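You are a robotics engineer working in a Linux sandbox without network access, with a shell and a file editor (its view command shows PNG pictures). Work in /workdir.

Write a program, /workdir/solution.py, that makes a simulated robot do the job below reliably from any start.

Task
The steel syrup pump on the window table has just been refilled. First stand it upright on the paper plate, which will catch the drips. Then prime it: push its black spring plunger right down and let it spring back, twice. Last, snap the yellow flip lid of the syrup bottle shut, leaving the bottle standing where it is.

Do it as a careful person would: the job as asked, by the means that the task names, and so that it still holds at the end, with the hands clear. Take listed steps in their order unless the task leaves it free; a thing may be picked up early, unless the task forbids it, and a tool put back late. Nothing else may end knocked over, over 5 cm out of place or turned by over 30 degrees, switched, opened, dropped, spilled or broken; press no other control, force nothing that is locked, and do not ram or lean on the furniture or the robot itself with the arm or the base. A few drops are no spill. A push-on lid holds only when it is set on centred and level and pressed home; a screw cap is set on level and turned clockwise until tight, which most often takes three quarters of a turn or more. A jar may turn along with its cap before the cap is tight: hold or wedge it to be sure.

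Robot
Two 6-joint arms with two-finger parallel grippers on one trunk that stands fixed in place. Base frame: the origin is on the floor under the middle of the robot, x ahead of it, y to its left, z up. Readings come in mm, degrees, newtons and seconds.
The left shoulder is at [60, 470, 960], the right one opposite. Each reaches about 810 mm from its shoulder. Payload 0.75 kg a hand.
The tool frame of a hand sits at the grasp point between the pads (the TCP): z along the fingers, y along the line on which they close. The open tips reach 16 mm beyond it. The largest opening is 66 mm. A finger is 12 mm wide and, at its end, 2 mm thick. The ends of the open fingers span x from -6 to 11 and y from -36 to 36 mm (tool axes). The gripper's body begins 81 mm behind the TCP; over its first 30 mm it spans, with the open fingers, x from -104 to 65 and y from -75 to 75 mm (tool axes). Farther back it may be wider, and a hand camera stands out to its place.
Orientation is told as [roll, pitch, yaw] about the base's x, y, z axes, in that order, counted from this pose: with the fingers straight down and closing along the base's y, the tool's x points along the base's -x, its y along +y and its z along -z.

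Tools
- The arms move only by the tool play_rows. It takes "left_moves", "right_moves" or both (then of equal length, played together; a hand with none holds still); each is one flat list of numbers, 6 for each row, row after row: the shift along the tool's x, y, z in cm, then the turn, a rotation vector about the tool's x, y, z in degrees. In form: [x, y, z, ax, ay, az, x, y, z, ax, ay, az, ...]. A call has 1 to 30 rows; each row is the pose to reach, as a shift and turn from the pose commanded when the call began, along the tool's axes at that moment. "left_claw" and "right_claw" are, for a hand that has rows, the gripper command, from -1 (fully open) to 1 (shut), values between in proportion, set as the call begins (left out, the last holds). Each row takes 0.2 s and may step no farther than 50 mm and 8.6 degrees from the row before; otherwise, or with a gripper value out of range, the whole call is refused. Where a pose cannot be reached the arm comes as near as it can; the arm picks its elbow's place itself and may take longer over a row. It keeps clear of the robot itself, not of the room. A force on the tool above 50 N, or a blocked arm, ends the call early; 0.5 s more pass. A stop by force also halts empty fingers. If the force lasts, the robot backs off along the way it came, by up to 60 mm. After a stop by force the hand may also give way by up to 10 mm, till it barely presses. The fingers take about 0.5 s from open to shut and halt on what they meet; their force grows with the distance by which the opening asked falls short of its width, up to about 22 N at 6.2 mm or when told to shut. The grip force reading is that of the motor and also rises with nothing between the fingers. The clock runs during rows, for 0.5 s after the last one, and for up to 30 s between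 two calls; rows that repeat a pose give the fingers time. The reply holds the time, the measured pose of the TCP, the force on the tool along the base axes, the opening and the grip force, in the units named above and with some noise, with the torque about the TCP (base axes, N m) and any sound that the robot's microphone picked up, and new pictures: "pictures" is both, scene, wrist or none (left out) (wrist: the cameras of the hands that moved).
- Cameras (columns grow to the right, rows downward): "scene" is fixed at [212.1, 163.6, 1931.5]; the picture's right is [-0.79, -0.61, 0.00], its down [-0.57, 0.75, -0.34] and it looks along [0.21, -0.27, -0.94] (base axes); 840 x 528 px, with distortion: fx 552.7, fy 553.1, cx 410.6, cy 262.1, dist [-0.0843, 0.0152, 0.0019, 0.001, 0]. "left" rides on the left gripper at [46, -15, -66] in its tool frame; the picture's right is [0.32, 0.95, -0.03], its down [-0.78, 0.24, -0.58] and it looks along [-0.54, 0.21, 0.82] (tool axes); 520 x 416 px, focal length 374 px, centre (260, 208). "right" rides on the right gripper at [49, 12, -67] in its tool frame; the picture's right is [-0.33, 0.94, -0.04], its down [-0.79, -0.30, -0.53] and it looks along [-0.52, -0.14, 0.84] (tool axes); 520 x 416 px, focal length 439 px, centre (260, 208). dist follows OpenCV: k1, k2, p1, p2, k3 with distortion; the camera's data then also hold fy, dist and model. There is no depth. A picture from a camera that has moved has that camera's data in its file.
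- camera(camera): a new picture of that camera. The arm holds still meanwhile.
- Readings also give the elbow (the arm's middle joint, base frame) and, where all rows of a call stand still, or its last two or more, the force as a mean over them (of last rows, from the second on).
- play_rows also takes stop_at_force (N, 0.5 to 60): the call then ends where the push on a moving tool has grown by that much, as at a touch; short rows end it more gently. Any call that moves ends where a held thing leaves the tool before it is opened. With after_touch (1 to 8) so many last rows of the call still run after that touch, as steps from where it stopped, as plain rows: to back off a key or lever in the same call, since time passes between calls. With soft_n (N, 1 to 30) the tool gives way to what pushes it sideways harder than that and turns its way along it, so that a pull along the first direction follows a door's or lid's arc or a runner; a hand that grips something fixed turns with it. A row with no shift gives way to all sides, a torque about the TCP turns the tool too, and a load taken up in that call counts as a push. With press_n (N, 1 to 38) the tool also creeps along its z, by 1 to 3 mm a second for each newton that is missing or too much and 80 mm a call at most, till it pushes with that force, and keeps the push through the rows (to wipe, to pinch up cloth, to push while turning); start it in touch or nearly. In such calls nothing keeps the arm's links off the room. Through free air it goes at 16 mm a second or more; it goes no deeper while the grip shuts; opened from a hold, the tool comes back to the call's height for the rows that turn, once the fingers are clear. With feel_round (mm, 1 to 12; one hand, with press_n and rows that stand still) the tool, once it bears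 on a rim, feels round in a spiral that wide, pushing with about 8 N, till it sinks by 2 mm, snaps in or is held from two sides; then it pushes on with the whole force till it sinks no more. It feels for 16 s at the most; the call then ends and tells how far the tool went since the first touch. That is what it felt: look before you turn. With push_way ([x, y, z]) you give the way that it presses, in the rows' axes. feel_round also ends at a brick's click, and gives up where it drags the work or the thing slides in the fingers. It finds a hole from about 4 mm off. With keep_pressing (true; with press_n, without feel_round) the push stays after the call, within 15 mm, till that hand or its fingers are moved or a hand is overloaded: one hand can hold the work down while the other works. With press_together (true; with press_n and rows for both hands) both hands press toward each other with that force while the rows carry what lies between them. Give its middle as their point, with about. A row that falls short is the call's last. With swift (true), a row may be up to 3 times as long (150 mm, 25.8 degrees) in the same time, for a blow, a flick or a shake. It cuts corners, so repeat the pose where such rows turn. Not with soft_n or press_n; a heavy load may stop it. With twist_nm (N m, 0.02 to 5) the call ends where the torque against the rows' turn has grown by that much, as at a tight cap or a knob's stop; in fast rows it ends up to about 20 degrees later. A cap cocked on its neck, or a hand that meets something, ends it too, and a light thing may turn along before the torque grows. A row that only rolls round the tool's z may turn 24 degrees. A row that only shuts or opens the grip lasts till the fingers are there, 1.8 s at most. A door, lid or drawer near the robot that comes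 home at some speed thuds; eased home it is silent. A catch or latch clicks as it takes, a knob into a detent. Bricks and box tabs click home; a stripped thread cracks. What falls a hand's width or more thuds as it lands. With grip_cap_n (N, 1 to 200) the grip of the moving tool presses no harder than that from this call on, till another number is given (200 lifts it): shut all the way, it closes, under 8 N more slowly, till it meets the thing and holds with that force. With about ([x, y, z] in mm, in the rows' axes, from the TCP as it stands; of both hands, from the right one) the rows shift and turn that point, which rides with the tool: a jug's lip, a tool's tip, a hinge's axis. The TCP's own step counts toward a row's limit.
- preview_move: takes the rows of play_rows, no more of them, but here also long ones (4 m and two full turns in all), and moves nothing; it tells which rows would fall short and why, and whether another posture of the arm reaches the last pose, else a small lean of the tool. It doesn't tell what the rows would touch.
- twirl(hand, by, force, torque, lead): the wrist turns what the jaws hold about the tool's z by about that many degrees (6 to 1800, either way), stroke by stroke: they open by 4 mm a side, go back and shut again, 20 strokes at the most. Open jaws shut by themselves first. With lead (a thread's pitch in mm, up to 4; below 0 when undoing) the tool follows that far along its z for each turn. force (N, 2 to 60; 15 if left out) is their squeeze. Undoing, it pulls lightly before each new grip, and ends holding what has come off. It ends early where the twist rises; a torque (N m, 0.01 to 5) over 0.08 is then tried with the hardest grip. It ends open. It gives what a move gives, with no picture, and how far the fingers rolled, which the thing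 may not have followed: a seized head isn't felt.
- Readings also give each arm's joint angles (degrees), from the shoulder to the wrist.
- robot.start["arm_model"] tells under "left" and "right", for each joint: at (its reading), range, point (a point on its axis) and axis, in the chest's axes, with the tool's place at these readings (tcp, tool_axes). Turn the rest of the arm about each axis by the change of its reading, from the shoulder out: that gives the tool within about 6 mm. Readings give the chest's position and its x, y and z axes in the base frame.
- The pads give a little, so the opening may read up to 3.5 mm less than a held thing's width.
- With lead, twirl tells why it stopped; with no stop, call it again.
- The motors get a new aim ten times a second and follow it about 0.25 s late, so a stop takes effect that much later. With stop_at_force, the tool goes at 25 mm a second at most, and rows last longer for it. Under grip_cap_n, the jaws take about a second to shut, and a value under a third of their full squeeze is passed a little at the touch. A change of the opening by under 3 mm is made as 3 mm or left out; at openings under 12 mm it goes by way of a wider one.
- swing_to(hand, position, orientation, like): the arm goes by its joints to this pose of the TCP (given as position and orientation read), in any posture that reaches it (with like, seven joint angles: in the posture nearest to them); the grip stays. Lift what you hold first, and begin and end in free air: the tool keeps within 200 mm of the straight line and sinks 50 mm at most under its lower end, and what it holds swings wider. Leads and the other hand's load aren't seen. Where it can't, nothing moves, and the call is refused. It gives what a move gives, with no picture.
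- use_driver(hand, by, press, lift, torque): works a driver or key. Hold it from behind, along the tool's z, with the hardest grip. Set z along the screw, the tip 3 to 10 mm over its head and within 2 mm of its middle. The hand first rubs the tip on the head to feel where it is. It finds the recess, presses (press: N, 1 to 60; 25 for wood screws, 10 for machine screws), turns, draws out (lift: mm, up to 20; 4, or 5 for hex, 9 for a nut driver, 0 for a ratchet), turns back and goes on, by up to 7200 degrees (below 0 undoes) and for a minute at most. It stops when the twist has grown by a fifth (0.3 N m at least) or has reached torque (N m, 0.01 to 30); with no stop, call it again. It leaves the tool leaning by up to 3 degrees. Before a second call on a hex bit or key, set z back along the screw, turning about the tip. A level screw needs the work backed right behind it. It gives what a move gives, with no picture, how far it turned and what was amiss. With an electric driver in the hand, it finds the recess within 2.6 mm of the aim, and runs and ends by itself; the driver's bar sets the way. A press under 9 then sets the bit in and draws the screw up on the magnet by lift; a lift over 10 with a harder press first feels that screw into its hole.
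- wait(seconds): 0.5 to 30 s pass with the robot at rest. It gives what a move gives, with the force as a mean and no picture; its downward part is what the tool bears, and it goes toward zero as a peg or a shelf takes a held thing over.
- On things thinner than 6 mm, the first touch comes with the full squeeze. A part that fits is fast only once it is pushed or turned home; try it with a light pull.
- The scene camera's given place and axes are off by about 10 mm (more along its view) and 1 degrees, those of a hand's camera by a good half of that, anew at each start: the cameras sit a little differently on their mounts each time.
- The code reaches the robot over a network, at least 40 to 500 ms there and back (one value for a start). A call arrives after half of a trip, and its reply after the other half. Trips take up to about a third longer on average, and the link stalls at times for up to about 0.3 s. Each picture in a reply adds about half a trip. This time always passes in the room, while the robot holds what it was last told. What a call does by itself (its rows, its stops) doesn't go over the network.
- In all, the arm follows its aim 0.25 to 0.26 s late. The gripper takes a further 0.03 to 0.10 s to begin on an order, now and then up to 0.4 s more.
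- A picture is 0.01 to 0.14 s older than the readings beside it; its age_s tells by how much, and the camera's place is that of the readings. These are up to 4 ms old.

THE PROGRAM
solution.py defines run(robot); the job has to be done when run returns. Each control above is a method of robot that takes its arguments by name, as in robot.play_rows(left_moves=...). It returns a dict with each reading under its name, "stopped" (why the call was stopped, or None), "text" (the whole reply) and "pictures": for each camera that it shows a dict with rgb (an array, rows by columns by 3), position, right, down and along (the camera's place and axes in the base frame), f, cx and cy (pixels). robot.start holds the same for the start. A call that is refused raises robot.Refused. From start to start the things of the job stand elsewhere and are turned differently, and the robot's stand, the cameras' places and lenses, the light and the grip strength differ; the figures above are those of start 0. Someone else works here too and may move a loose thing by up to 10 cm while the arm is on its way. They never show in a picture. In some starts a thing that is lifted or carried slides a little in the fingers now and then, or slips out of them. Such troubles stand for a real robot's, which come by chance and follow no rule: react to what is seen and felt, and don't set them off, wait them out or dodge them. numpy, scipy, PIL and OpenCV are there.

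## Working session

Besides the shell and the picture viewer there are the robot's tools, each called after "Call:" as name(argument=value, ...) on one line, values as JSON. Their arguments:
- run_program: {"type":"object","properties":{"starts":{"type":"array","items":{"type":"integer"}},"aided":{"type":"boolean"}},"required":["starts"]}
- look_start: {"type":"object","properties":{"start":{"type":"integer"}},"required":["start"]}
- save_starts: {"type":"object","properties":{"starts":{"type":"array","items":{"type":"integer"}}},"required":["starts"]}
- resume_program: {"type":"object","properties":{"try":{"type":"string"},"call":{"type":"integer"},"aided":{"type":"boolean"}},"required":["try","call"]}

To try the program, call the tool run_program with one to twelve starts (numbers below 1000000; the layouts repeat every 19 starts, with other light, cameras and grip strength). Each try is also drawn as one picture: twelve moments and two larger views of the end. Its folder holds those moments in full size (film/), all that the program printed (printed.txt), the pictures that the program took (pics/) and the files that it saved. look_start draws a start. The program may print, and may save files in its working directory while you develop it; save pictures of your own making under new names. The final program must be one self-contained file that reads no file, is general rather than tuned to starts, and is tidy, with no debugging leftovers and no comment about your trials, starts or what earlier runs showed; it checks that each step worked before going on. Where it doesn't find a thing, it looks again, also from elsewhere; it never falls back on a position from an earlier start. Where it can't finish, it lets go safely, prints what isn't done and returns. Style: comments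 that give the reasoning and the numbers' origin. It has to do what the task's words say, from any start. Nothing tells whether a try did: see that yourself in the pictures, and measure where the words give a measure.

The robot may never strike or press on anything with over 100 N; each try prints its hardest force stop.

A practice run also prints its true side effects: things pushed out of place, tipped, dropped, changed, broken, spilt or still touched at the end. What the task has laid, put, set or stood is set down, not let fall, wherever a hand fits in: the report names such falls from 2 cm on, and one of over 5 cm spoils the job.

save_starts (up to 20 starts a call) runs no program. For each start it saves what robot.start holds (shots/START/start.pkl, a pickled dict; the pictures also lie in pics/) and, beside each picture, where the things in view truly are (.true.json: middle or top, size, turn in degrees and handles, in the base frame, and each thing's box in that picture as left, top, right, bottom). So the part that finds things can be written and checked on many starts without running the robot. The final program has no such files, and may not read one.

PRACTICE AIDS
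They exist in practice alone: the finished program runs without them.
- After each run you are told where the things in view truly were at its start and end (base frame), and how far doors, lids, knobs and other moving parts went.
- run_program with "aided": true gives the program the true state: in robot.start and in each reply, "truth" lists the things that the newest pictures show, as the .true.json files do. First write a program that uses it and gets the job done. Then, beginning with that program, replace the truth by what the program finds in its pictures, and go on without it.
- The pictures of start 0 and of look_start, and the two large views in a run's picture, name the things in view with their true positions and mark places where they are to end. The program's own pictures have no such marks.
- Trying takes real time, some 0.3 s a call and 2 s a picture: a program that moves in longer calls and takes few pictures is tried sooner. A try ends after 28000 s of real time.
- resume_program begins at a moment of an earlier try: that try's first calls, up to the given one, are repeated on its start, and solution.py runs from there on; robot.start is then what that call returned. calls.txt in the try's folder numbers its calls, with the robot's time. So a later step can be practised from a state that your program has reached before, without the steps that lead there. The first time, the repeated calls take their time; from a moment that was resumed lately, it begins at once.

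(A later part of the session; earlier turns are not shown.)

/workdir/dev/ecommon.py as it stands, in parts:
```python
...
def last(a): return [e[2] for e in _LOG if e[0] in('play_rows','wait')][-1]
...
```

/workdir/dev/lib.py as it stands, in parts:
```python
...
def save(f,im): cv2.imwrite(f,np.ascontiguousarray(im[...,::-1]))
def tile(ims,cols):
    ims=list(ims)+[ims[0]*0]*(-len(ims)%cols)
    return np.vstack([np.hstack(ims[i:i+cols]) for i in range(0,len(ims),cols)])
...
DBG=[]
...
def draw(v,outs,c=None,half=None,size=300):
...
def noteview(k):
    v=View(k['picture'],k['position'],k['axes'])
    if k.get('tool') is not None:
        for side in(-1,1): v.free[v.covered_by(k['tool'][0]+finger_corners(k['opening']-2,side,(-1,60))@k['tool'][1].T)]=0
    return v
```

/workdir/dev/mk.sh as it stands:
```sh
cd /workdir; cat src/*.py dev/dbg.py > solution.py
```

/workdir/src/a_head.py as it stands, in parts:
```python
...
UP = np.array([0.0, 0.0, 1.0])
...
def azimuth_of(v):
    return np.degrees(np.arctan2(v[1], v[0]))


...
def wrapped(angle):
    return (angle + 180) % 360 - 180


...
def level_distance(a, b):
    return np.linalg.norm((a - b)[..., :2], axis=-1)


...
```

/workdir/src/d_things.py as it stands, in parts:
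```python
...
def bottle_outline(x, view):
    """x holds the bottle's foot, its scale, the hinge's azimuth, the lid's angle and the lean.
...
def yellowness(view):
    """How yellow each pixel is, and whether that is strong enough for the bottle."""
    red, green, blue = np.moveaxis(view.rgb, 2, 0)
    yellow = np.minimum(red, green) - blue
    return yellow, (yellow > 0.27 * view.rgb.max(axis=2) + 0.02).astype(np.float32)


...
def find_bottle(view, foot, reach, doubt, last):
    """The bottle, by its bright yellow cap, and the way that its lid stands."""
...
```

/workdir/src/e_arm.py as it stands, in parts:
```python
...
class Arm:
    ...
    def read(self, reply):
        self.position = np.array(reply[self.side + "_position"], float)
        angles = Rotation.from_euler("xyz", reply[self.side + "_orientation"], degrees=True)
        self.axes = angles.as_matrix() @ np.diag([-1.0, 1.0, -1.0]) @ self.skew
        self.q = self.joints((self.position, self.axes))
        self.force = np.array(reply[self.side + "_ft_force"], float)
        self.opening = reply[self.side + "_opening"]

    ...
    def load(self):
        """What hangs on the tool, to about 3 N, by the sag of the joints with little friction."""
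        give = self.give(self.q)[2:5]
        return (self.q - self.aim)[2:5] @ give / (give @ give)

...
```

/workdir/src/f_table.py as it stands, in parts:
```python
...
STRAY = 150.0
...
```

```bash
cd /workdir && cat > dev/v13.py <<'EOF'
# all patch fits of find_bottle on logged scene views: error, quality, merit
exec(open('/workdir/dev/lib.py').read())
np.set_printoptions(precision=2,legacy='1.25'); R=[]
for d in sorted(sum((glob.glob(f'/workdir/runs/{a}*') for a in sys.argv[2:]),[])):
    if not os.path.exists(d+'/log.pkl'): continue
    L=pickle.load(open(d+'/log.pkl','rb')); last=None; B=[k['truth']['cane syrup bottle'] for n_,k,_ in L if n_=='note' and k['truth']['cane syrup bottle']][0]; parked={}
    for n_,k,o in L:
        if n_=='play_rows': parked=all(o[s+'_position'][0]<330 and o[s+'_position'][2]>1100 for s in('left','right'))
        if n_!='note' or k['tag']!='scene': continue
        l=k['truth']['cane syrup bottle flip lid']; v=noteview(k); foot=np.r_[B['centre'][:2],B['foot_top_z'][0]]; DBG.clear()
        hinge=azimuth_of(l['axis'])-90; r=find_bottle(v,foot+[20,-20,0],420 if last is None else STRAY,3,last and last._replace(angle=l['now'])); last=last or r
        R.append((d[-14:],k['t'],parked,l['now'],[(level_distance(x[1][:3],foot),wrapped(x[1][4]-hinge),x[1][5]-l['now'],x[1][3],x[2],x[3]) for x in DBG]))
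pickle.dump(R,open(sys.argv[1],'wb'))
EOF
(python dev/v13.py /tmp/r1.pkl 026 031 & python dev/v13.py /tmp/r2.pkl 027 028 029 & wait) && python - <<'EOF'
import pickle,numpy as np
np.set_printoptions(precision=2,suppress=True,linewidth=200)
R=pickle.load(open('/tmp/r1.pkl','rb'))+pickle.load(open('/tmp/r2.pkl','rb'))
print(len(R))
for d,t,parked,now,F in R:
    F=np.array(F)
    if len(F) and (F[:,4]>0.55).sum()>1: print(d,t,parked,round(now),*F[F[:,4]>0.55])
EOF
```

```text
318
ns/026_start10 16.6 True 110 [20.08  4.21 38.49  1.    0.96  2.15] [43.66 40.32 38.91  1.03  0.93  2.18]
ns/026_start10 30.7 False 110 [19.98 -3.88 -5.81  1.02  0.9   2.08] [42.81 33.22 39.69  1.    0.8   2.17]
ns/026_start10 54.6 False 110 [11.44  3.74 38.42  1.    0.95  2.13] [43.52 34.4  13.04  1.03  0.83  2.17]
ns/026_start10 67.8 False 110 [11.39  4.94 38.53  1.    0.95  2.2 ] [42.14 33.73 39.8   1.    0.76  2.16]
ns/026_start10 93.8 True 110 [11.41  3.98 38.43  1.    0.96  2.24] [43.32 33.57 24.73  1.02  0.82  2.24]
ns/026_start10 104.0 False 110 [11.4   4.03 38.54  1.    0.97  2.24] [42.2  33.67 39.84  1.    0.77  2.2 ]
ns/026_start10 113.9 True 110 [11.45  3.91 38.57  1.    0.95  2.23] [44.34 41.92 26.55  1.04  0.83  2.2 ]
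ns/026_start10 189.3 True 110 [ 5.93  2.05 37.59  1.01  0.98  2.16] [35.61 34.44 25.12  1.02  0.81  2.23]
ns/026_start10 300.1 True 0 [ 8.29  4.2  -0.93  1.01  0.99  1.8 ] [ 85.69  -8.85 146.15   1.1    0.62   1.79] [ 4.04  5.22 19.76  1.03  0.85  2.16]
ns/026_start33 15.2 True 143 [22.54  0.39 -5.28  0.98  0.96  2.42] [22.61  0.32 -7.4   0.99  0.96  2.42]
ns/026_start33 27.9 False 143 [22.53  0.36 -5.25  0.98  0.96  2.51] [22.44  1.04 -5.19  0.98  0.96  2.5 ]
ns/026_start33 53.1 False 143 [26.28  0.51 -5.23  0.99  0.95  2.48] [26.27  0.49 -5.22  0.99  0.95  2.48]
ns/026_start33 73.5 False 143 [26.35  0.56 -4.92  0.98  0.93  2.44] [26.34  0.59 -4.95  0.98  0.93  2.44]
ns/026_start33 102.8 True 143 [26.17  1.26 -5.1   0.98  0.95  2.53] [26.26  0.65 -5.11  0.99  0.95  2.53]
ns/026_start33 114.0 False 143 [26.27  0.46 -5.24  0.99  0.95  2.53] [26.28  0.45 -5.25  0.99  0.95  2.53]
ns/026_start33 195.8 True 143 [10.36  0.53 -5.14  0.99  0.95  2.56] [10.35  0.53 -5.16  0.99  0.95  2.56]
ns/026_start33 282.0 True 0 [10.08 -0.07 -4.03  1.01  0.79  2.29] [186.95  -1.2   17.21   0.9    0.68   1.47] [ 8.85 -7.08 35.55  1.05  0.77  2.23]
ns/026_start34 34.5 False 123 [15.46  0.78 -4.2   0.99  0.97  2.63] [15.44  0.77 -4.31  0.99  0.97  2.63]
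ns/026_start34 57.0 False 123 [ 1.89  0.63 -4.17  0.98  0.98  2.61] [ 1.85  0.67 -4.3   0.98  0.97  2.65]
ns/026_start34 74.2 False 123 [ 1.85  1.04 -3.89  0.98  0.96  2.62] [ 1.8   1.43 -3.97  0.98  0.96  2.64]
ns/026_start34 99.9 True 123 [ 1.83  1.25 -4.19  0.98  0.98  2.65] [ 1.89  1.18 -4.07  0.98  0.98  2.65]
ns/026_start34 110.3 False 123 [ 1.9   0.76 -4.12  0.98  0.98  2.64] [ 1.82  0.66 -4.25  0.98  0.97  2.63]
ns/026_start34 185.1 True 123 [ 1.46  0.81 -4.15  0.98  0.98  2.64] [ 1.44  0.75 -4.2   0.98  0.97  2.68]
ns/026_start34 261.7 True 0 [1.46 0.76 1.87 1.   0.9  2.55] [3.22 0.28 5.19 1.01 0.84 2.53]
uns/026_start4 14.5 True 138 [25.78 -0.25  1.39  1.08  0.94  2.71] [25.25 -0.49 -0.77  1.09  0.94  2.75]
uns/026_start4 38.3 True 138 [26.22 -2.24  0.95  1.07  0.95  2.78] [25.36 -0.52 -0.69  1.08  0.94  2.79]
uns/026_start4 75.6 False 138 [12.24 -1.13 -0.91  1.07  0.93  2.72] [12.21 -1.1  -0.99  1.07  0.93  2.73]
uns/026_start4 98.7 False 138 [12.43 -0.62  0.96  1.06  0.93  2.72] [ 48.61 106.76  -9.17   1.07   0.75   2.46]
uns/026_start4 129.5 True 138 [12.25 -0.76 -0.6   1.07  0.93  2.75] [12.24 -0.77 -0.68  1.07  0.93  2.77]
uns/026_start4 141.6 False 138 [12.48 -0.6   1.22  1.06  0.93  2.74] [12.25 -0.73 -0.63  1.07  0.93  2.76]
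uns/026_start4 168.8 False 138 [16.57  1.18 -0.99  1.07  0.88  2.61] [ 32.03 105.4   -0.01   1.06   0.76   2.04]
uns/026_start4 171.7 False 138 [16.88  1.05  0.1   1.06  0.86  2.54] [ 35.09 107.61 -10.43   1.09   0.75   2.55]
uns/026_start4 201.3 True 138 [16.76 -0.48  1.31  1.07  0.94  2.76] [16.3  -1.25 -0.86  1.07  0.94  2.78]
uns/026_start4 212.7 False 138 [16.78 -0.53  1.29  1.07  0.94  2.8 ] [16.28 -0.74 -0.82  1.07  0.95  2.79]
uns/026_start4 290.6 True 138 [ 8.09 -0.51  1.24  1.07  0.94  2.79] [ 8.15  1.14 -0.46  1.07  0.95  2.79] [ 37.41 104.57 -25.68   0.98   0.6    2.18]
uns/026_start4 374.8 True 0 [15.17 -0.89  5.72  1.    0.72  2.37] [ 7.88 -0.67 -3.3   1.08  0.8   2.47] [49.76 -1.    6.54  1.06  0.62  1.95]
s/031_start207 25.1 True 116 [ 22.25  -1.7  -13.38   1.05   0.88   2.17] [ 59.82 106.75   6.78   1.04   0.73   2.53]
s/031_start207 34.8 False 116 [11.94  0.83 -4.27  0.96  0.97  2.32] [ 59.23 104.9    6.4    1.04   0.73   2.58]
s/031_start207 64.0 False 116 [ 4.79  0.53 -2.13  0.98  0.97  2.39] [ 44.91 106.11   7.31   1.06   0.7    2.65]
s/031_start207 82.9 False 116 [ 4.68 -1.66 -2.34  0.98  0.94  2.37] [ 45.42 106.03   6.53   1.06   0.7    2.55]
s/031_start207 110.0 True 116 [ 4.78 -0.98 -2.46  0.98  0.98  2.4 ] [ 44.04 105.94   6.13   1.05   0.71   2.66]
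s/031_start207 194.6 True 116 [ 5.5  -0.82 -2.46  0.98  0.98  2.38] [ 45.89 105.67   7.49   1.05   0.69   2.66]
s/031_start207 200.8 True 116 [ 5.55 -0.76 -2.39  0.98  0.98  2.41] [193.12  74.64  20.83   1.05   0.56   2.38] [ 45.25 105.4    7.52   1.05   0.64   2.65]
s/031_start207 220.8 True 116 [ 5.5  -0.83 -2.33  0.98  0.97  2.39] [ 45.55 105.7    7.49   1.05   0.7    2.67]
s/031_start207 227.0 True 116 [ 5.52 -0.76 -2.41  0.98  0.98  2.4 ] [ 46.22 106.14   6.94   1.05   0.68   2.67]
s/031_start207 233.6 True 116 [ 5.51 -0.96 -2.33  0.98  0.98  2.4 ] [ 45.74 105.78   7.5    1.05   0.69   2.66]
s/031_start207 267.5 True 116 [ 5.52 -0.95 -2.45  0.98  0.98  2.39] [ 46.03 105.69   7.49   1.05   0.69   2.65]
s/031_start207 343.7 True 0 [ 5.76 -1.85 -1.67  1.01  0.69  2.34] [ 7.99 -4.51 15.71  1.03  0.84  2.27]
/027_start1017 18.3 True 110 [ 1.26 -1.23 -4.21  1.05  0.98  2.37] [ 1.06 -1.16 -1.99  1.04  0.98  2.33]
/027_start1017 33.3 False 110 [ 1.02 -1.04 -1.65  1.04  0.97  2.42] [ 1.01 -1.01 -1.71  1.04  0.97  2.37]
/027_start1017 64.1 False 110 [11.83 -0.99 -4.78  1.04  0.98  2.37] [11.58 -1.43 -1.79  1.04  0.98  2.39]
/027_start1017 79.2 False 110 [11.96 -1.69 -4.71  1.04  0.98  2.31] [11.72 -2.29 -1.71  1.04  0.98  2.32]
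/027_start1017 107.6 True 110 [11.73 -0.51 -4.63  1.04  0.98  2.39] [11.51 -0.79 -2.11  1.04  0.98  2.41]
/027_start1017 118.8 False 110 [11.77 -0.62 -4.56  1.04  0.98  2.39] [11.48 -0.83 -2.05  1.04  0.98  2.4 ]
/027_start1017 199.9 True 110 [ 4.42 -0.56 -4.7   1.05  0.98  2.4 ] [ 4.06 -0.84 -1.83  1.05  0.98  2.4 ]
/027_start1017 285.8 True 0 [ 9.45 -1.    1.39  1.11  0.77  2.12] [ 9.48 -0.93  1.64  1.11  0.79  2.1 ]
027_start12345 13.4 True 143 [ 9.59 -0.64 -4.2   0.99  0.93  2.02] [ 9.59  0.27 -4.02  0.99  0.93  1.91]
027_start12345 22.0 False 143 [ 9.52  0.43 -3.99  0.99  0.93  2.01] [ 9.46  0.35 -4.11  0.99  0.93  2.02]
027_start12345 50.1 False 143 [12.78  0.28 -3.97  0.98  0.93  2.01] [12.75  0.31 -4.02  0.98  0.93  2.11]
027_start12345 64.8 False 143 [12.6  -0.7  -4.34  0.99  0.93  2.19] [ 31.5  131.61  -6.14   0.99   0.79   2.63]
027_start12345 91.1 True 143 [12.63 -0.59 -4.39  0.99  0.93  2.17] [ 31.59 131.98 -17.83   1.     0.81   2.73]
027_start12345 112.4 True 143 [12.73  0.42 -4.02  0.98  0.92  2.04] [12.56 -0.73 -4.47  0.99  0.94  2.14]
027_start12345 192.9 True 143 [13.47 -0.44 -4.19  0.99  0.92  2.1 ] [13.45 -0.51 -4.19  0.99  0.92  2.02]
027_start12345 249.5 True 0 [13.19  0.19 -3.02  1.    0.76  2.07] [12.2  -0.83 37.72  0.95  0.58  2.02]
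/027_start2003 15.6 True 134 [25.38  1.4  -2.75  1.05  0.98  2.02] [25.36  2.19 -2.54  1.05  0.98  1.96]
/027_start2003 24.6 False 134 [25.3   1.43 -2.62  1.05  0.98  2.1 ] [25.32  1.41 -2.65  1.05  0.98  2.14]
/027_start2003 51.3 False 134 [ 1.28  0.89 -2.65  1.07  0.97  2.17] [ 1.24  1.64 -2.53  1.07  0.97  2.19]
/027_start2003 68.5 False 134 [ 1.34  1.8  -2.75  1.07  0.94  2.32] [ 1.33  1.81 -2.74  1.07  0.94  2.28]
/027_start2003 99.3 True 134 [ 1.25  1.34 -2.66  1.07  0.97  2.24] [ 1.28  1.44 -2.58  1.07  0.97  2.15]
/027_start2003 110.3 False 134 [  1.15  -9.7  -18.4    1.06   0.83   1.91] [  1.07  -9.93 -18.32   1.06   0.83   1.9 ]
/027_start2003 197.8 True 134 [ 6.42  1.42 -2.5   1.06  0.97  2.17] [ 6.43  1.37 -2.59  1.06  0.97  2.14]
/027_start2003 284.7 True 0 [ 7.74 -3.12 33.78  1.06  0.67  2.04] [ 7.07  2.14 -1.55  1.08  0.73  2.02]
/027_start3011 22.5 False 123 [ 7.63  0.54 -2.78  1.02  0.94  2.38] [ 7.63  0.56 -2.79  1.02  0.96  2.37]
/027_start3011 45.9 False 123 [ 3.16  0.71 -2.7   1.03  0.95  2.4 ] [ 3.23  0.51 -2.82  1.03  0.95  2.41]
/027_start3011 62.4 False 123 [ 3.21  0.89 -2.72  1.03  0.95  2.43] [ 3.21  0.85 -2.74  1.03  0.95  2.44]
/027_start3011 87.6 True 123 [ 3.24 -0.4  -3.    1.03  0.94  2.41] [ 3.22 -0.38 -2.99  1.03  0.94  2.42]
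/027_start3011 97.2 False 123 [ 3.18  0.91 -2.83  1.03  0.95  2.38] [ 3.19  0.92 -2.85  1.03  0.96  2.4 ]
/027_start3011 158.9 True 123 [20.57  0.55 -2.8   1.02  0.95  2.41] [20.58  0.58 -2.77  1.02  0.94  2.39]
/027_start3011 228.2 True 0 [23.47 -0.19  4.76  1.05  0.87  2.28] [23.78 -2.48 16.39  1.05  0.8   2.25]
/027_start4567 25.5 False 131 [ 1.57  1.85 -8.45  0.99  0.95  2.35] [1.92 0.84 3.71 0.97 0.94 2.36]
/027_start4567 49.9 False 131 [26.44 -0.24 17.88  0.96  0.91  2.33] [26.35 -0.37 17.26  0.96  0.92  2.31]
/027_start4567 69.9 False 131 [25.93  1.09 -9.29  0.98  0.92  2.3 ] [25.83 -1.4  16.55  0.97  0.98  2.29]
/027_start4567 184.9 True 131 [10.62  0.89 -9.6   0.99  0.98  2.36] [169.19 150.39  -1.52   1.01   0.6    1.86] [10.09 -0.63 -9.4   0.99  0.95  2.36]
/027_start4567 274.4 True 0 [11.7   0.76 -1.06  0.97  0.94  2.15] [154.04   0.96   4.43   1.05   0.57   1.92] [ 9.73 -0.2   7.51  0.99  0.89  1.97]
/027_start5123 238.8 True 0 [ 6.41  9.07 38.9   1.06  0.89  2.85] [ 6.43  9.01 38.98  1.06  0.89  2.85]
027_start54322 14.6 True 149 [ 5.03  2.28 -1.91  1.02  0.96  2.26] [ 5.74  2.15 -4.23  1.02  0.96  2.33]
027_start54322 80.7 False 149 [ 2.26  1.8  -2.01  1.02  0.93  2.39] [ 2.27  1.8  -1.97  1.02  0.93  2.41]
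027_start54322 109.5 True 149 [ 2.25  2.54 -1.96  1.02  0.94  2.36] [ 2.27  2.49 -1.98  1.02  0.94  2.38]
027_start54322 209.8 True 149 [ 3.26  1.68 -2.7   1.02  0.94  2.35] [ 3.13  2.43 -2.49  1.02  0.94  2.34]
027_start54322 294.7 True 0 [ 4.09  2.06 -2.17  1.04  0.73  2.14] [ 4.09  2.06 -2.19  1.04  0.73  2.14]
/027_start7777 23.0 True 131 [34.67  3.24 -0.27  1.    0.97  2.46] [34.61  3.2  -0.31  1.    0.97  2.51]
/027_start7777 32.2 False 131 [34.35  0.96 -0.59  1.    0.97  2.56] [ 22.08 127.16  -4.59   1.02   0.82   2.57]
/027_start7777 56.7 False 131 [10.7   0.76 -0.63  1.    0.96  2.6 ] [10.03  0.49 -2.52  1.01  0.96  2.58]
/027_start7777 71.0 False 131 [11.06  3.28 -0.24  1.    0.96  2.58] [ 34.12 128.14  -4.44   1.02   0.79   2.38]
/027_start7777 95.6 True 131 [10.97  3.02 -0.33  1.    0.97  2.59] [11.03  2.91 -0.25  1.    0.97  2.59]
/027_start7777 177.5 True 131 [ 5.75  3.01 -0.36  1.    0.97  2.58] [ 5.71  3.01 -0.42  1.    0.97  2.58]
/027_start7777 250.5 True 0 [ 4.96  3.29 -2.48  1.01  0.8   2.41] [ 4.85  3.26 -2.51  1.02  0.82  2.41]
/027_start8124 15.1 True 116 [5.88 1.16 0.45 1.09 0.87 2.42] [296.13 -87.41   0.32   0.95   0.69   0.71]
/027_start8124 98.1 False 116 [ 2.67  2.3  -2.14  1.1   0.86  2.55] [ 2.13  1.17 -2.74  1.11  0.86  2.54]
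ns/028_start37 13.5 True 109 [20.96 -0.34 -9.47  1.03  0.88  2.09] [ 21.4   -0.35 -10.03   1.03   0.86   2.07]
ns/028_start37 25.1 False 109 [15.48 -1.9  -2.46  0.95  0.91  2.22] [ 22.29   0.59 -10.81   1.05   0.83   2.15]
ns/028_start37 50.9 False 109 [  8.41  -0.4  -10.88   1.04   0.85   2.13] [  8.19   0.21 -10.76   1.04   0.87   2.15]
ns/028_start37 65.3 False 109 [ 6.69  1.4  -8.75  1.02  0.87  2.03] [ 6.68  1.27 -8.73  1.02  0.87  2.01]
ns/028_start37 73.5 False 109 [  7.89   1.08 -10.16   1.03   0.88   2.04] [  7.92   1.13 -10.14   1.03   0.86   2.03]
ns/028_start37 99.5 True 109 [ 7.68  2.06 -9.97  1.03  0.84  2.15] [ 7.49  6.03 -9.56  1.03  0.78  2.16]
ns/028_start37 99.5 True 109 [  7.73   1.88 -10.13   1.03   0.86   2.15] [ 7.61  4.56 -9.61  1.03  0.81  2.18]
ns/028_start37 178.2 True 0 [ 6.06 -0.03  6.14  1.    0.9   2.3 ] [ 6.03 -0.02  6.01  1.    0.87  2.28]
ns/028_start39 13.1 True 149 [27.66  0.35 -4.11  1.02  0.94  2.5 ] [27.63  1.91  3.13  1.02  0.9   2.55]
ns/028_start39 23.7 False 149 [27.75  1.4   0.33  1.02  0.95  2.72] [27.76  1.37  0.13  1.02  0.95  2.72]
ns/028_start39 69.1 False 149 [ 8.66  1.4  -4.41  1.03  0.96  2.61] [ 8.67  1.41 -4.45  1.03  0.96  2.56]
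ns/028_start39 75.7 False 149 [ 8.63  1.97 -0.17  1.02  0.92  2.67] [ 8.63  2.04 -0.34  1.02  0.92  2.65]
ns/028_start39 100.8 True 149 [ 8.71  1.49 -4.24  1.03  0.93  2.55] [ 8.7   1.46 -4.3   1.03  0.93  2.52]
ns/028_start39 100.8 True 149 [ 8.58  1.33 -3.95  1.02  0.93  2.55] [ 8.64  1.45 -4.24  1.03  0.93  2.52]
ns/028_start39 176.9 True 0 [11.41 -1.2  14.01  1.05  0.82  2.35] [11.41 -1.28 13.81  1.05  0.82  2.35]
ns/028_start40 26.8 False 120 [10.32 -0.8  -4.03  1.    0.92  2.25] [10.31 -1.05 -4.    1.    0.92  2.25]
ns/028_start42 16.5 True 138 [19.81  2.49 -1.05  1.06  0.94  2.63] [19.69  4.64  0.15  1.06  0.96  2.63]
ns/028_start42 16.5 True 138 [19.74 -1.02 -3.03  1.06  0.94  2.7 ] [19.67 -0.98 -2.99  1.06  0.95  2.71]
ns/028_start42 16.5 True 138 [19.55 -1.01 -2.78  1.06  0.94  2.71] [19.59 -1.01 -2.84  1.06  0.93  2.7 ]
ns/028_start42 16.5 True 138 [19.73 -0.76 -2.97  1.06  0.95  2.69] [19.72 -0.75 -2.96  1.06  0.95  2.71]
ns/028_start42 16.5 True 138 [19.44 -0.36 -1.22  1.06  0.94  2.73] [19.82 -0.63 -3.11  1.06  0.94  2.75]
ns/029_start40 24.8 False 120 [10.21 -0.95 -3.85  1.    0.93  2.27] [10.21 -0.59 -3.9   1.    0.92  2.26]
ns/029_start42 16.4 True 138 [19.86  2.74 -1.21  1.06  0.93  2.63] [19.69  4.63  0.15  1.06  0.96  2.63]
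ns/029_start42 27.4 False 138 [19.74  3.77 -0.38  1.06  0.94  2.74] [19.75  3.76 -0.36  1.06  0.94  2.76]
ns/029_start42 53.9 False 138 [11.19  0.99 -0.61  1.06  0.93  2.72] [11.31  3.93 -0.14  1.06  0.94  2.72]
ns/029_start42 65.3 False 138 [11.14  3.1  -0.84  1.06  0.93  2.71] [11.12  3.1  -0.87  1.06  0.93  2.69]
ns/029_start42 76.7 False 138 [11.01  1.75 -1.27  1.06  0.93  2.75] [10.63  1.22 -3.56  1.07  0.93  2.74]
ns/029_start42 103.6 True 138 [11.44  0.14  0.07  1.05  0.94  2.69] [11.05 -0.84 -3.21  1.06  0.95  2.74]
ns/029_start42 114.4 False 138 [10.93 -1.   -3.63  1.06  0.93  2.65] [10.89 -0.91 -3.65  1.06  0.93  2.67]
ns/029_start42 159.7 False 138 [ 9.19  2.22 -3.49  1.07  0.95  2.72] [ 9.05  0.76 -3.43  1.07  0.95  2.77]
ns/029_start42 187.4 True 138 [ 9.4   4.07 -0.46  1.06  0.95  2.72] [ 8.99 -0.58 -3.14  1.06  0.93  2.77]
ns/029_start42 187.4 True 138 [ 9.31  3.31 -0.74  1.06  0.96  2.71] [ 9.34  3.6  -2.73  1.06  0.96  2.73]
ns/029_start42 278.1 True 0 [11.99  4.33  6.64  1.    0.76  2.35] [13.18  2.73 19.22  0.99  0.76  2.32]
ns/029_start44 133.2 True 131 [ 7.77  0.41 -2.32  1.01  0.94  2.24] [ 7.65  0.24 -4.18  1.02  0.94  2.26]
ns/029_start44 222.8 True 0 [ 6.35 -3.94 34.39  0.99  0.61  2.1 ] [ 7.27 -2.87 17.49  1.05  0.8   2.06]
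ns/029_start46 22.8 True 134 [16.88 -1.5  -2.55  1.08  0.96  2.86] [17.23  3.01  3.11  1.07  0.92  2.82]
ns/029_start46 31.5 False 134 [17.26  2.34  2.71  1.07  0.93  2.89] [16.62  1.4  -2.07  1.08  0.96  2.89]
ns/029_start46 55.6 False 134 [0.93 2.4  2.43 1.05 0.92 2.86] [ 0.67  1.4  -2.24  1.06  0.95  2.86]
ns/029_start46 76.2 False 134 [1.15 4.93 4.59 1.04 0.85 2.83] [ 41.14 131.81   5.37   1.04   0.73   2.4 ]
ns/029_start46 102.8 True 134 [1.02 2.12 2.56 1.05 0.92 2.85] [ 41.08 132.12   5.5    1.04   0.74   2.52]
ns/029_start46 102.8 True 134 [0.94 2.21 2.52 1.05 0.92 2.85] [ 40.98 131.97   5.12   1.04   0.72   2.51]
ns/029_start46 181.2 True 0 [ 7.03 -2.92 18.17  0.99  0.74  2.52] [ 1.13 -1.74 -3.75  1.08  0.8   2.62]
```

```bash
cd /workdir && sh dev/mk.sh && python -c "import ast;ast.parse(open('solution.py').read())"
```

```text
(no output)
```

Call:
run_program(starts=[208,207,10,37,56,55], aided=true)

```text
start 208: the program ran to its end; ended at 233 s after 122 calls; force stops 0; side effects: none; picture: runs/032_start208/film.png
truly, at the start (base frame, mm): maple syrup pump middle [518.0, -313.0, 875.0], turned 12.0 degrees; paper plate middle [587.0, -98.0, 785.0], turned 7.0 degrees; maple syrup pump head middle [523.0, -334.0, 999.0], slid to -0.0 (shut 0.0, open 13.0); cane syrup bottle flip lid middle [421.0, -13.0, 960.0], turned to 109.0 degrees (shut 0.0, open 150.0); cane syrup bottle middle [393.0, -11.0, 858.0], turned -95.0 degrees
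truly, at the end (base frame, mm): maple syrup pump middle [572.0, -76.0, 882.0], turned 31.0 degrees; paper plate middle [587.0, -98.0, 785.0], turned 7.0 degrees; maple syrup pump head middle [584.0, -95.0, 1006.0], slid to -0.0 (shut 0.0, open 13.0); cane syrup bottle flip lid middle [392.0, -11.0, 946.0], turned to -0.0 degrees (shut 0.0, open 150.0)
truly, parts that move: maple syrup pump head slides from 0 (shut) to 13 (open) mm: -0 at the start, -0 to 13 on the way, -0 at the end; cane syrup bottle flip lid turns from 0 (shut) to 150 (open) degrees: 109 at the start, -0 to 109.1 on the way, -0 at the end

start 207: the program ran to its end; ended at 272 s after 125 calls; force stops 0; side effects: none; picture: runs/032_start207/film.png
truly, at the start (base frame, mm): maple syrup pump middle [521.0, -203.0, 873.0], turned -92.0 degrees; paper plate middle [578.0, 17.0, 783.0], turned 101.0 degrees; maple syrup pump head middle [499.0, -202.0, 997.0], slid to -0.0 (shut 0.0, open 13.0); cane syrup bottle flip lid middle [411.0, 115.0, 949.0], turned to 116.3 degrees (shut 0.0, open 150.0); cane syrup bottle middle [381.0, 118.0, 853.0], turned -95.0 degrees
truly, at the end (base frame, mm): maple syrup pump middle [591.0, 2.0, 881.0], turned -117.0 degrees; paper plate middle [578.0, 18.0, 783.0], turned 101.0 degrees; maple syrup pump head middle [572.0, 12.0, 1004.0], slid to -0.0 (shut 0.0, open 13.0); cane syrup bottle flip lid middle [381.0, 118.0, 937.0], turned to -0.0 degrees (shut 0.0, open 150.0)
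truly, parts that move: maple syrup pump head slides from 0 (shut) to 13 (open) mm: -0 at the start, -0 to 13 on the way, -0 at the end; cane syrup bottle flip lid turns from 0 (shut) to 150 (open) degrees: 116.3 at the start, -0 to 116.3 on the way, -0 at the end

start 10: the program ran to its end; ended at 347 s after 157 calls; force stops 0; side effects: none; picture: runs/032_start10/film.png
truly, at the start (base frame, mm): maple syrup pump middle [269.0, -948.0, 863.0], turned 118.0 degrees; paper plate middle [449.0, -851.0, 773.0], turned -136.0 degrees; maple syrup pump head middle [289.0, -938.0, 987.0], slid to -0.0 (shut 0.0, open 13.0); cane syrup bottle flip lid middle [410.0, -657.0, 950.0], turned to 109.6 degrees (shut 0.0, open 150.0)
truly, at the end (base frame, mm): maple syrup pump middle [423.0, -862.0, 870.0], turned 126.0 degrees; paper plate middle [449.0, -852.0, 773.0], turned -135.0 degrees; maple syrup pump head middle [441.0, -849.0, 994.0], slid to -0.0 (shut 0.0, open 13.0); cane syrup bottle flip lid middle [392.0, -634.0, 936.0], turned to -0.0 degrees (shut 0.0, open 150.0); cane syrup bottle middle [392.0, -634.0, 847.0], turned -141.0 degrees
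truly, parts that move: maple syrup pump head slides from 0 (shut) to 13 (open) mm: -0 at the start, -0 to 13 on the way, -0 at the end; cane syrup bottle flip lid turns from 0 (shut) to 150 (open) degrees: 109.6 at the start, -0 to 109.6 on the way, -0 at the end
Trying to stand the pump on the plate: things have been moved.
Trying to stand the pump on the plate: things have been moved.

start 37: the program ran to its end; ended at 312 s after 149 calls; force stops 0; side effects: none; picture: runs/032_start37/film.png
truly, at the start (base frame, mm): maple syrup pump middle [518.0, -313.0, 875.0], turned 12.0 degrees; paper plate middle [587.0, -98.0, 785.0], turned 7.0 degrees; maple syrup pump head middle [523.0, -334.0, 999.0], slid to -0.0 (shut 0.0, open 13.0); cane syrup bottle flip lid middle [419.0, -13.0, 946.0], turned to 109.0 degrees (shut 0.0, open 150.0); cane syrup bottle middle [393.0, -11.0, 852.0], turned -95.0 degrees
truly, at the end (base frame, mm): maple syrup pump middle [568.0, -82.0, 882.0], turned 41.0 degrees; paper plate middle [587.0, -98.0, 785.0], turned 7.0 degrees; maple syrup pump head middle [583.0, -98.0, 1006.0], slid to -0.0 (shut 0.0, open 13.0); cane syrup bottle flip lid middle [392.0, -11.0, 933.0], turned to -0.0 degrees (shut 0.0, open 150.0)
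truly, parts that move: maple syrup pump head slides from 0 (shut) to 13 (open) mm: -0 at the start, -0 to 13 on the way, -0 at the end; cane syrup bottle flip lid turns from 0 (shut) to 150 (open) degrees: 109 at the start, -0 to 109.1 on the way, -0 at the end

start 56: the program ran to its end; ended at 258 s after 130 calls; force stops 0; side effects: none; picture: runs/032_start56/film.png
truly, at the start (base frame, mm): maple syrup pump middle [518.0, -313.0, 875.0], turned 12.0 degrees; paper plate middle [587.0, -98.0, 785.0], turned 7.0 degrees; maple syrup pump head middle [523.0, -334.0, 999.0], slid to -0.0 (shut 0.0, open 13.0); cane syrup bottle flip lid middle [419.0, -13.0, 946.0], turned to 109.0 degrees (shut 0.0, open 150.0); cane syrup bottle middle [393.0, -11.0, 852.0], turned -95.0 degrees
truly, at the end (base frame, mm): maple syrup pump middle [570.0, -80.0, 882.0], turned 36.0 degrees; paper plate middle [587.0, -98.0, 785.0], turned 7.0 degrees; maple syrup pump head middle [582.0, -98.0, 1006.0], slid to -0.0 (shut 0.0, open 13.0); cane syrup bottle flip lid middle [392.0, -11.0, 933.0], turned to -0.0 degrees (shut 0.0, open 150.0)
truly, parts that move: maple syrup pump head slides from 0 (shut) to 13 (open) mm: -0 at the start, -0 to 13 on the way, -0 at the end; cane syrup bottle flip lid turns from 0 (shut) to 150 (open) degrees: 109 at the start, -0 to 109.1 on the way, -0 at the end

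start 55: the program ran to its end; ended at 293 s after 133 calls; force stops 1, the hardest at 50 N; side effects: none; picture: runs/032_start55/film.png
truly, at the start (base frame, mm): maple syrup pump middle [520.0, -203.0, 873.0], turned -92.0 degrees; paper plate middle [578.0, 17.0, 783.0], turned 101.0 degrees; maple syrup pump head middle [499.0, -202.0, 997.0], slid to -0.0 (shut 0.0, open 13.0); cane syrup bottle flip lid middle [411.0, 115.0, 949.0], turned to 116.3 degrees (shut 0.0, open 150.0); cane syrup bottle middle [381.0, 118.0, 853.0], turned -96.0 degrees
truly, at the end (base frame, mm): maple syrup pump middle [591.0, 1.0, 881.0], turned -126.0 degrees; paper plate middle [578.0, 17.0, 783.0], turned 101.0 degrees; maple syrup pump head middle [573.0, 14.0, 1004.0], slid to -0.0 (shut 0.0, open 13.0); cane syrup bottle flip lid middle [381.0, 118.0, 937.0], turned to -0.0 degrees (shut 0.0, open 150.0)
truly, parts that move: maple syrup pump head slides from 0 (shut) to 13 (open) mm: -0 at the start, -0 to 13 on the way, -0 at the end; cane syrup bottle flip lid turns from 0 (shut) to 150 (open) degrees: 116.3 at the start, -0 to 116.3 on the way, -0 at the end
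```

```bash
cd /workdir && python dev/sum.py 032; head -50 runs/032_start10/dbg.txt | cut -c1-170
```

```text
032_start10 carry rrr h36-40 tilt2 F23 e2.0 rel4>0 err [-9  0] arm [6 0] out73 seen28/72 | r529 13.0@25/33 e4.7 d-2.6 s-1 13.0@25/44 e5.8 d-2.7 s-0 | r70 (114 0.83) | r80 (113 0.84) (115 0.79) fold10/0 F-4 (10 0.84) F40 tilt1 d-5 (-5 0.64) q0.76
      44.1 TROUBLE things have been moved
      73.3 TROUBLE things have been moved
032_start37 carry rr h29-49 tilt5 F29 e2.6 rel6>3 rel2>0 err [-6  3] arm [ 5 -1] out76 seen25/76 | r639 13.0@15/25 e4.2 d-0.6 s-1 13.0@16/29 e4.8 d-0.9 s-1 | l-90 (104 0.83) (107 0.87) fold5/1 F-2 (-2 0.88) F17 tilt1 d8 (-8 0.75) q0.73
032_start55 carry r h33-44 tilt8 F37 e2.3 rel0>0 err [-6  3] arm [ 7 -1] out80 seen21/79 | l705 13.0@30/37 e5.3 d0.8 s1 13.0@31/38 e5.7 d-1.1 s-0 | l-90 (111 0.87) (110 0.72) fold4/0 F-2 (6 0.75) F9 tilt0 d5 (-7 0.65) q0.68
      198.1    !! {'stopped': 'stopped in row 2 (left hand): the force on the tool passed its limit at 50 N (the readings are from after the stop); 
032_start56 carry r h35-41 tilt1 F28 e2.2 rel3>0 err [-3  1] arm [7 0] out76 seen22/78 | r645 13.0@28/42 e6.2 d-1.4 s1 13.0@32/38 e6.1 d-1.2 s1 | l-90 (106 0.91) (105 0.79) fold6/0 F0 (6 0.76) F25 tilt2 d10 (-0 0.64) q0.77
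032_start207 carry r h30-43 tilt4 F37 e2.3 rel5>3 err [-10   3] arm [ 6 -1] out82 seen18/84 | l704 13.0@12/27 e3.0 d1.4 s1 13.0@16/26 e3.4 d-0.0 s-0 | l-90 (112 0.85) (114 0.80) fold5/0 F-2 (-1 0.80) F12 tilt0 d3 (-7 0.65) q0.70
032_start208 carry r h36-42 tilt2 F29 e2.1 rel2>1 err [1 4] arm [6 1] out73 seen27/74 | r646 13.0@19/35 e4.1 d-0.3 s-0 13.0@16/30 e3.4 d-0.6 s-2 | l-90 (107 0.91) (107 0.90) fold4/0 F-2 (-2 0.85) F9 tilt0 d7 (-8 0.70) q0.78
1.4 mount left [59.9 -7.3 -72.5] 0.97
5.0 mount right [51.7 2.7 -67.4] 0.91
6.9 travel right [0.0 -19.0 90.0 0.0 109.0 0.0] [[0 0] [160 8] [320 16] [500 25] [700 35]]
16.6 plate [459.8 -830.9 776.7] 1.0 1.0
16.6 pump [282.3 -931.8 990.5 0.4 -0.4] 0.81 0.68
16.6 bottle [402.6 -618.2 756.7 1.0 -57.7 110.3 -0.3 -0.2] 0.91 2.04
16.6 bottle [362.0 -607.0 756.7 1.0 -11.2 148.6 0.1 -0.0] 0.93 2.21
16.6 on plate 204.18 104.26
16.6 grip plan 12 ['right']
16.6 travel right [-96.7 -12.2 134.4 98.4 54.5 58.8] [[0 0] [160 8] [320 16] [500 25] [700 35]]
30.8 plate [459.8 -831.0 776.7] 1.0 1.0
30.8 pump [282.2 -932.1 990.5 0.5 -0.4] 0.8 0.66
30.8 bottle [401.5 -617.9 756.7 1.0 -54.8 104.5 0.1 -0.2] 0.93 2.12
30.8 bottle [364.9 -603.8 756.7 1.0 -17.7 135.2 -0.2 0.1] 0.8 2.19
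30.8 travel right [0.0 -19.0 90.0 0.0 109.0 0.0] [[0 0] [160 8] [320 16] [500 25] [700 35]]
44.1 plate [459.8 -830.9 776.7] 1.0 1.0
44.1 pump [282.2 -931.9 990.5 0.5 -0.4] 0.82 0.66
44.1 bottle [402.7 -618.3 756.7 1.0 -57.6 110.5 -0.3 -0.2] 0.92 2.01
44.1 bottle [364.2 -605.0 756.7 1.0 -13.3 123.4 0.1 0.1] 0.91 2.16
44.1 TROUBLE things have been moved
44.1 plate [459.8 -830.9 776.6] 1.0 1.0
44.1 pump [282.3 -931.8 990.4 0.4 -0.4] 0.82 0.66
44.1 bottle [401.4 -617.6 756.7 1.0 -53.7 103.7 -0.0 -0.2] 0.9 2.06
44.1 bottle [361.5 -605.5 756.7 1.1 -10.2 122.7 0.1 0.1] 0.91 2.17
44.1 on plate 204.17 104.24
44.1 grip plan 12 ['right']
44.1 travel right [-96.7 -12.2 134.4 98.5 54.5 58.8] [[0 0] [160 8] [320 16] [500 25] [700 35]]
60.0 plate [459.8 -831.0 776.6] 1.0 1.0
60.0 pump [282.4 -932.6 990.4 0.8 -0.4] 0.82 0.66
60.0 bottle [402.6 -618.3 756.6 1.0 -56.7 110.4 -0.3 -0.2] 0.91 2.07
60.0 bottle [365.5 -604.6 756.6 1.0 -18.0 149.3 -0.1 0.1] 0.82 2.19
60.0 travel right [0.0 -19.0 90.0 0.0 109.0 0.0] [[0 0] [160 8] [320 16] [500 25] [700 35]]
73.3 plate [459.8 -831.0 776.6] 1.0 1.0
73.3 pump [282.4 -932.6 990.4 0.8 -0.3] 0.82 0.65
73.3 bottle [402.0 -618.2 756.6 1.0 -53.6 112.3 -0.2 -0.4] 0.93 2.05
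73.3 bottle [365.4 -605.7 756.6 1.0 -15.2 148.1 0.0 -0.0] 0.91 2.19
73.3 TROUBLE things have been moved
73.3 plate [459.8 -831.0 776.6] 1.0 1.0
73.3 pump [282.4 -932.7 990.4 0.8 -0.3] 0.82 0.65
73.3 bottle [402.7 -618.2 756.6 1.0 -57.8 110.4 -0.3 -0.2] 0.94 2.01
73.3 bottle [364.5 -604.6 756.6 1.0 -14.0 123.1 0.1 0.1] 0.91 2.18
73.3 on plate 204.49 104.59
73.3 grip plan 12 ['right']
73.3 travel right [-96.7 -12.0 134.3 98.5 54.5 58.8] [[0 0] [160 8] [320 16] [500 25] [700 35]]
89.5 plate [459.8 -831.0 776.6] 1.0 1.0
89.5 pump [282.3 -932.7 990.3 0.8 -0.4] 0.83 0.65
89.5 bottle [402.6 -618.2 756.6 1.0 -56.9 110.5 -0.3 -0.2] 0.91 2.02
89.5 bottle [364.9 -604.0 756.6 1.0 -16.1 122.9 -0.0 0.1] 0.83 2.19
89.5 pump [270.6 -937.6 984.6 2.1 2.4] 0.78 0.54
89.5 skew right [-2.1 -2.4 -0.0] [0.0 3.2 0.0]
```

```bash
cd /workdir && cat > dev/v14.py <<'EOF'
exec(open('/workdir/dev/lib.py').read())
ims=[]
for d,T in (('032_start10',16.6),('031_start207',25.1),('031_start207',200.8),('027_start12345',91.1)):
    L=pickle.load(open('runs/'+d+'/log.pkl','rb')); B=[k['truth']['cane syrup bottle'] for n_,k,_ in L if n_=='note' and k['truth']['cane syrup bottle']][0]
    k=[k for n_,k,o in L if n_=='note' and k['tag']=='scene' and k['t']==T][0]
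    v=noteview(k); foot=np.r_[B['centre'][:2],B['foot_top_z'][0]]; DBG.clear()
    find_bottle(v,foot,420,3,None); c=foot+162*UP
    ims.append(draw(v,[],c,110,300))
    for x in DBG[:2]:
        P,_,seen=bottle_outline(x[1],v); ims.append(draw(v,[P[seen]],c,110,300)); print(d,x[1:])
    y,s=yellowness(v); v.picture=dict(v.picture,rgb=np.dstack([np.clip(y*400,0,255),np.clip(y*400,0,255),s*255]).astype(np.uint8)); ims.append(draw(v,[],c,110,300))
save('pics/v14.png',tile(ims,4))
EOF
python dev/v14.py
```

```text
032_start10 (array([ 400.42, -616.66,  763.  ,    1.  ,  -57.82,  110.31,   -0.35,   -0.24]), np.float64(0.9139784946236559), np.float64(1.9823947150722956))
032_start10 (array([ 360.4 , -605.99,  763.  ,    1.02,  -10.85,  148.64,    0.07,   -0.02]), np.float64(0.918050294281334), np.float64(2.1904686875157524))
031_start207 (array([391.61,  99.59, 773.04,   1.04, -12.59, 103.89,   0.33,   0.16]), np.float64(0.8450308613393499), np.float64(2.1753054920088735))
031_start207 (array([392.18,  99.01, 773.07,   1.05,  -8.68, 103.24,   0.3 ,   0.15]), np.float64(0.8715941689231179), np.float64(2.128338871570154))
031_start207 (array([385.19, 121.63, 772.99,   0.98,  -6.48, 113.9 ,  -0.42,  -0.27]), np.float64(0.9772727272727273), np.float64(2.331104927080159))
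031_start207 (array([ 523.13,    9.21,  773.1 ,    1.08, -105.24,  154.59,    0.29,   -0.05]), np.float64(0.4561177800210674), np.float64(2.4680410152049284))
027_start12345 (array([353.21, 233.98, 775.99,   0.99,  -3.71, 138.59,  -0.03,   0.04]), np.float64(0.9410448395804073), np.float64(1.998217420012583))
027_start12345 (array([353.35, 233.95, 776.  ,   0.99,  -4.71, 138.44,  -0.14,  -0.01]), np.float64(0.9286923354931091), np.float64(2.1620826822783767))
```

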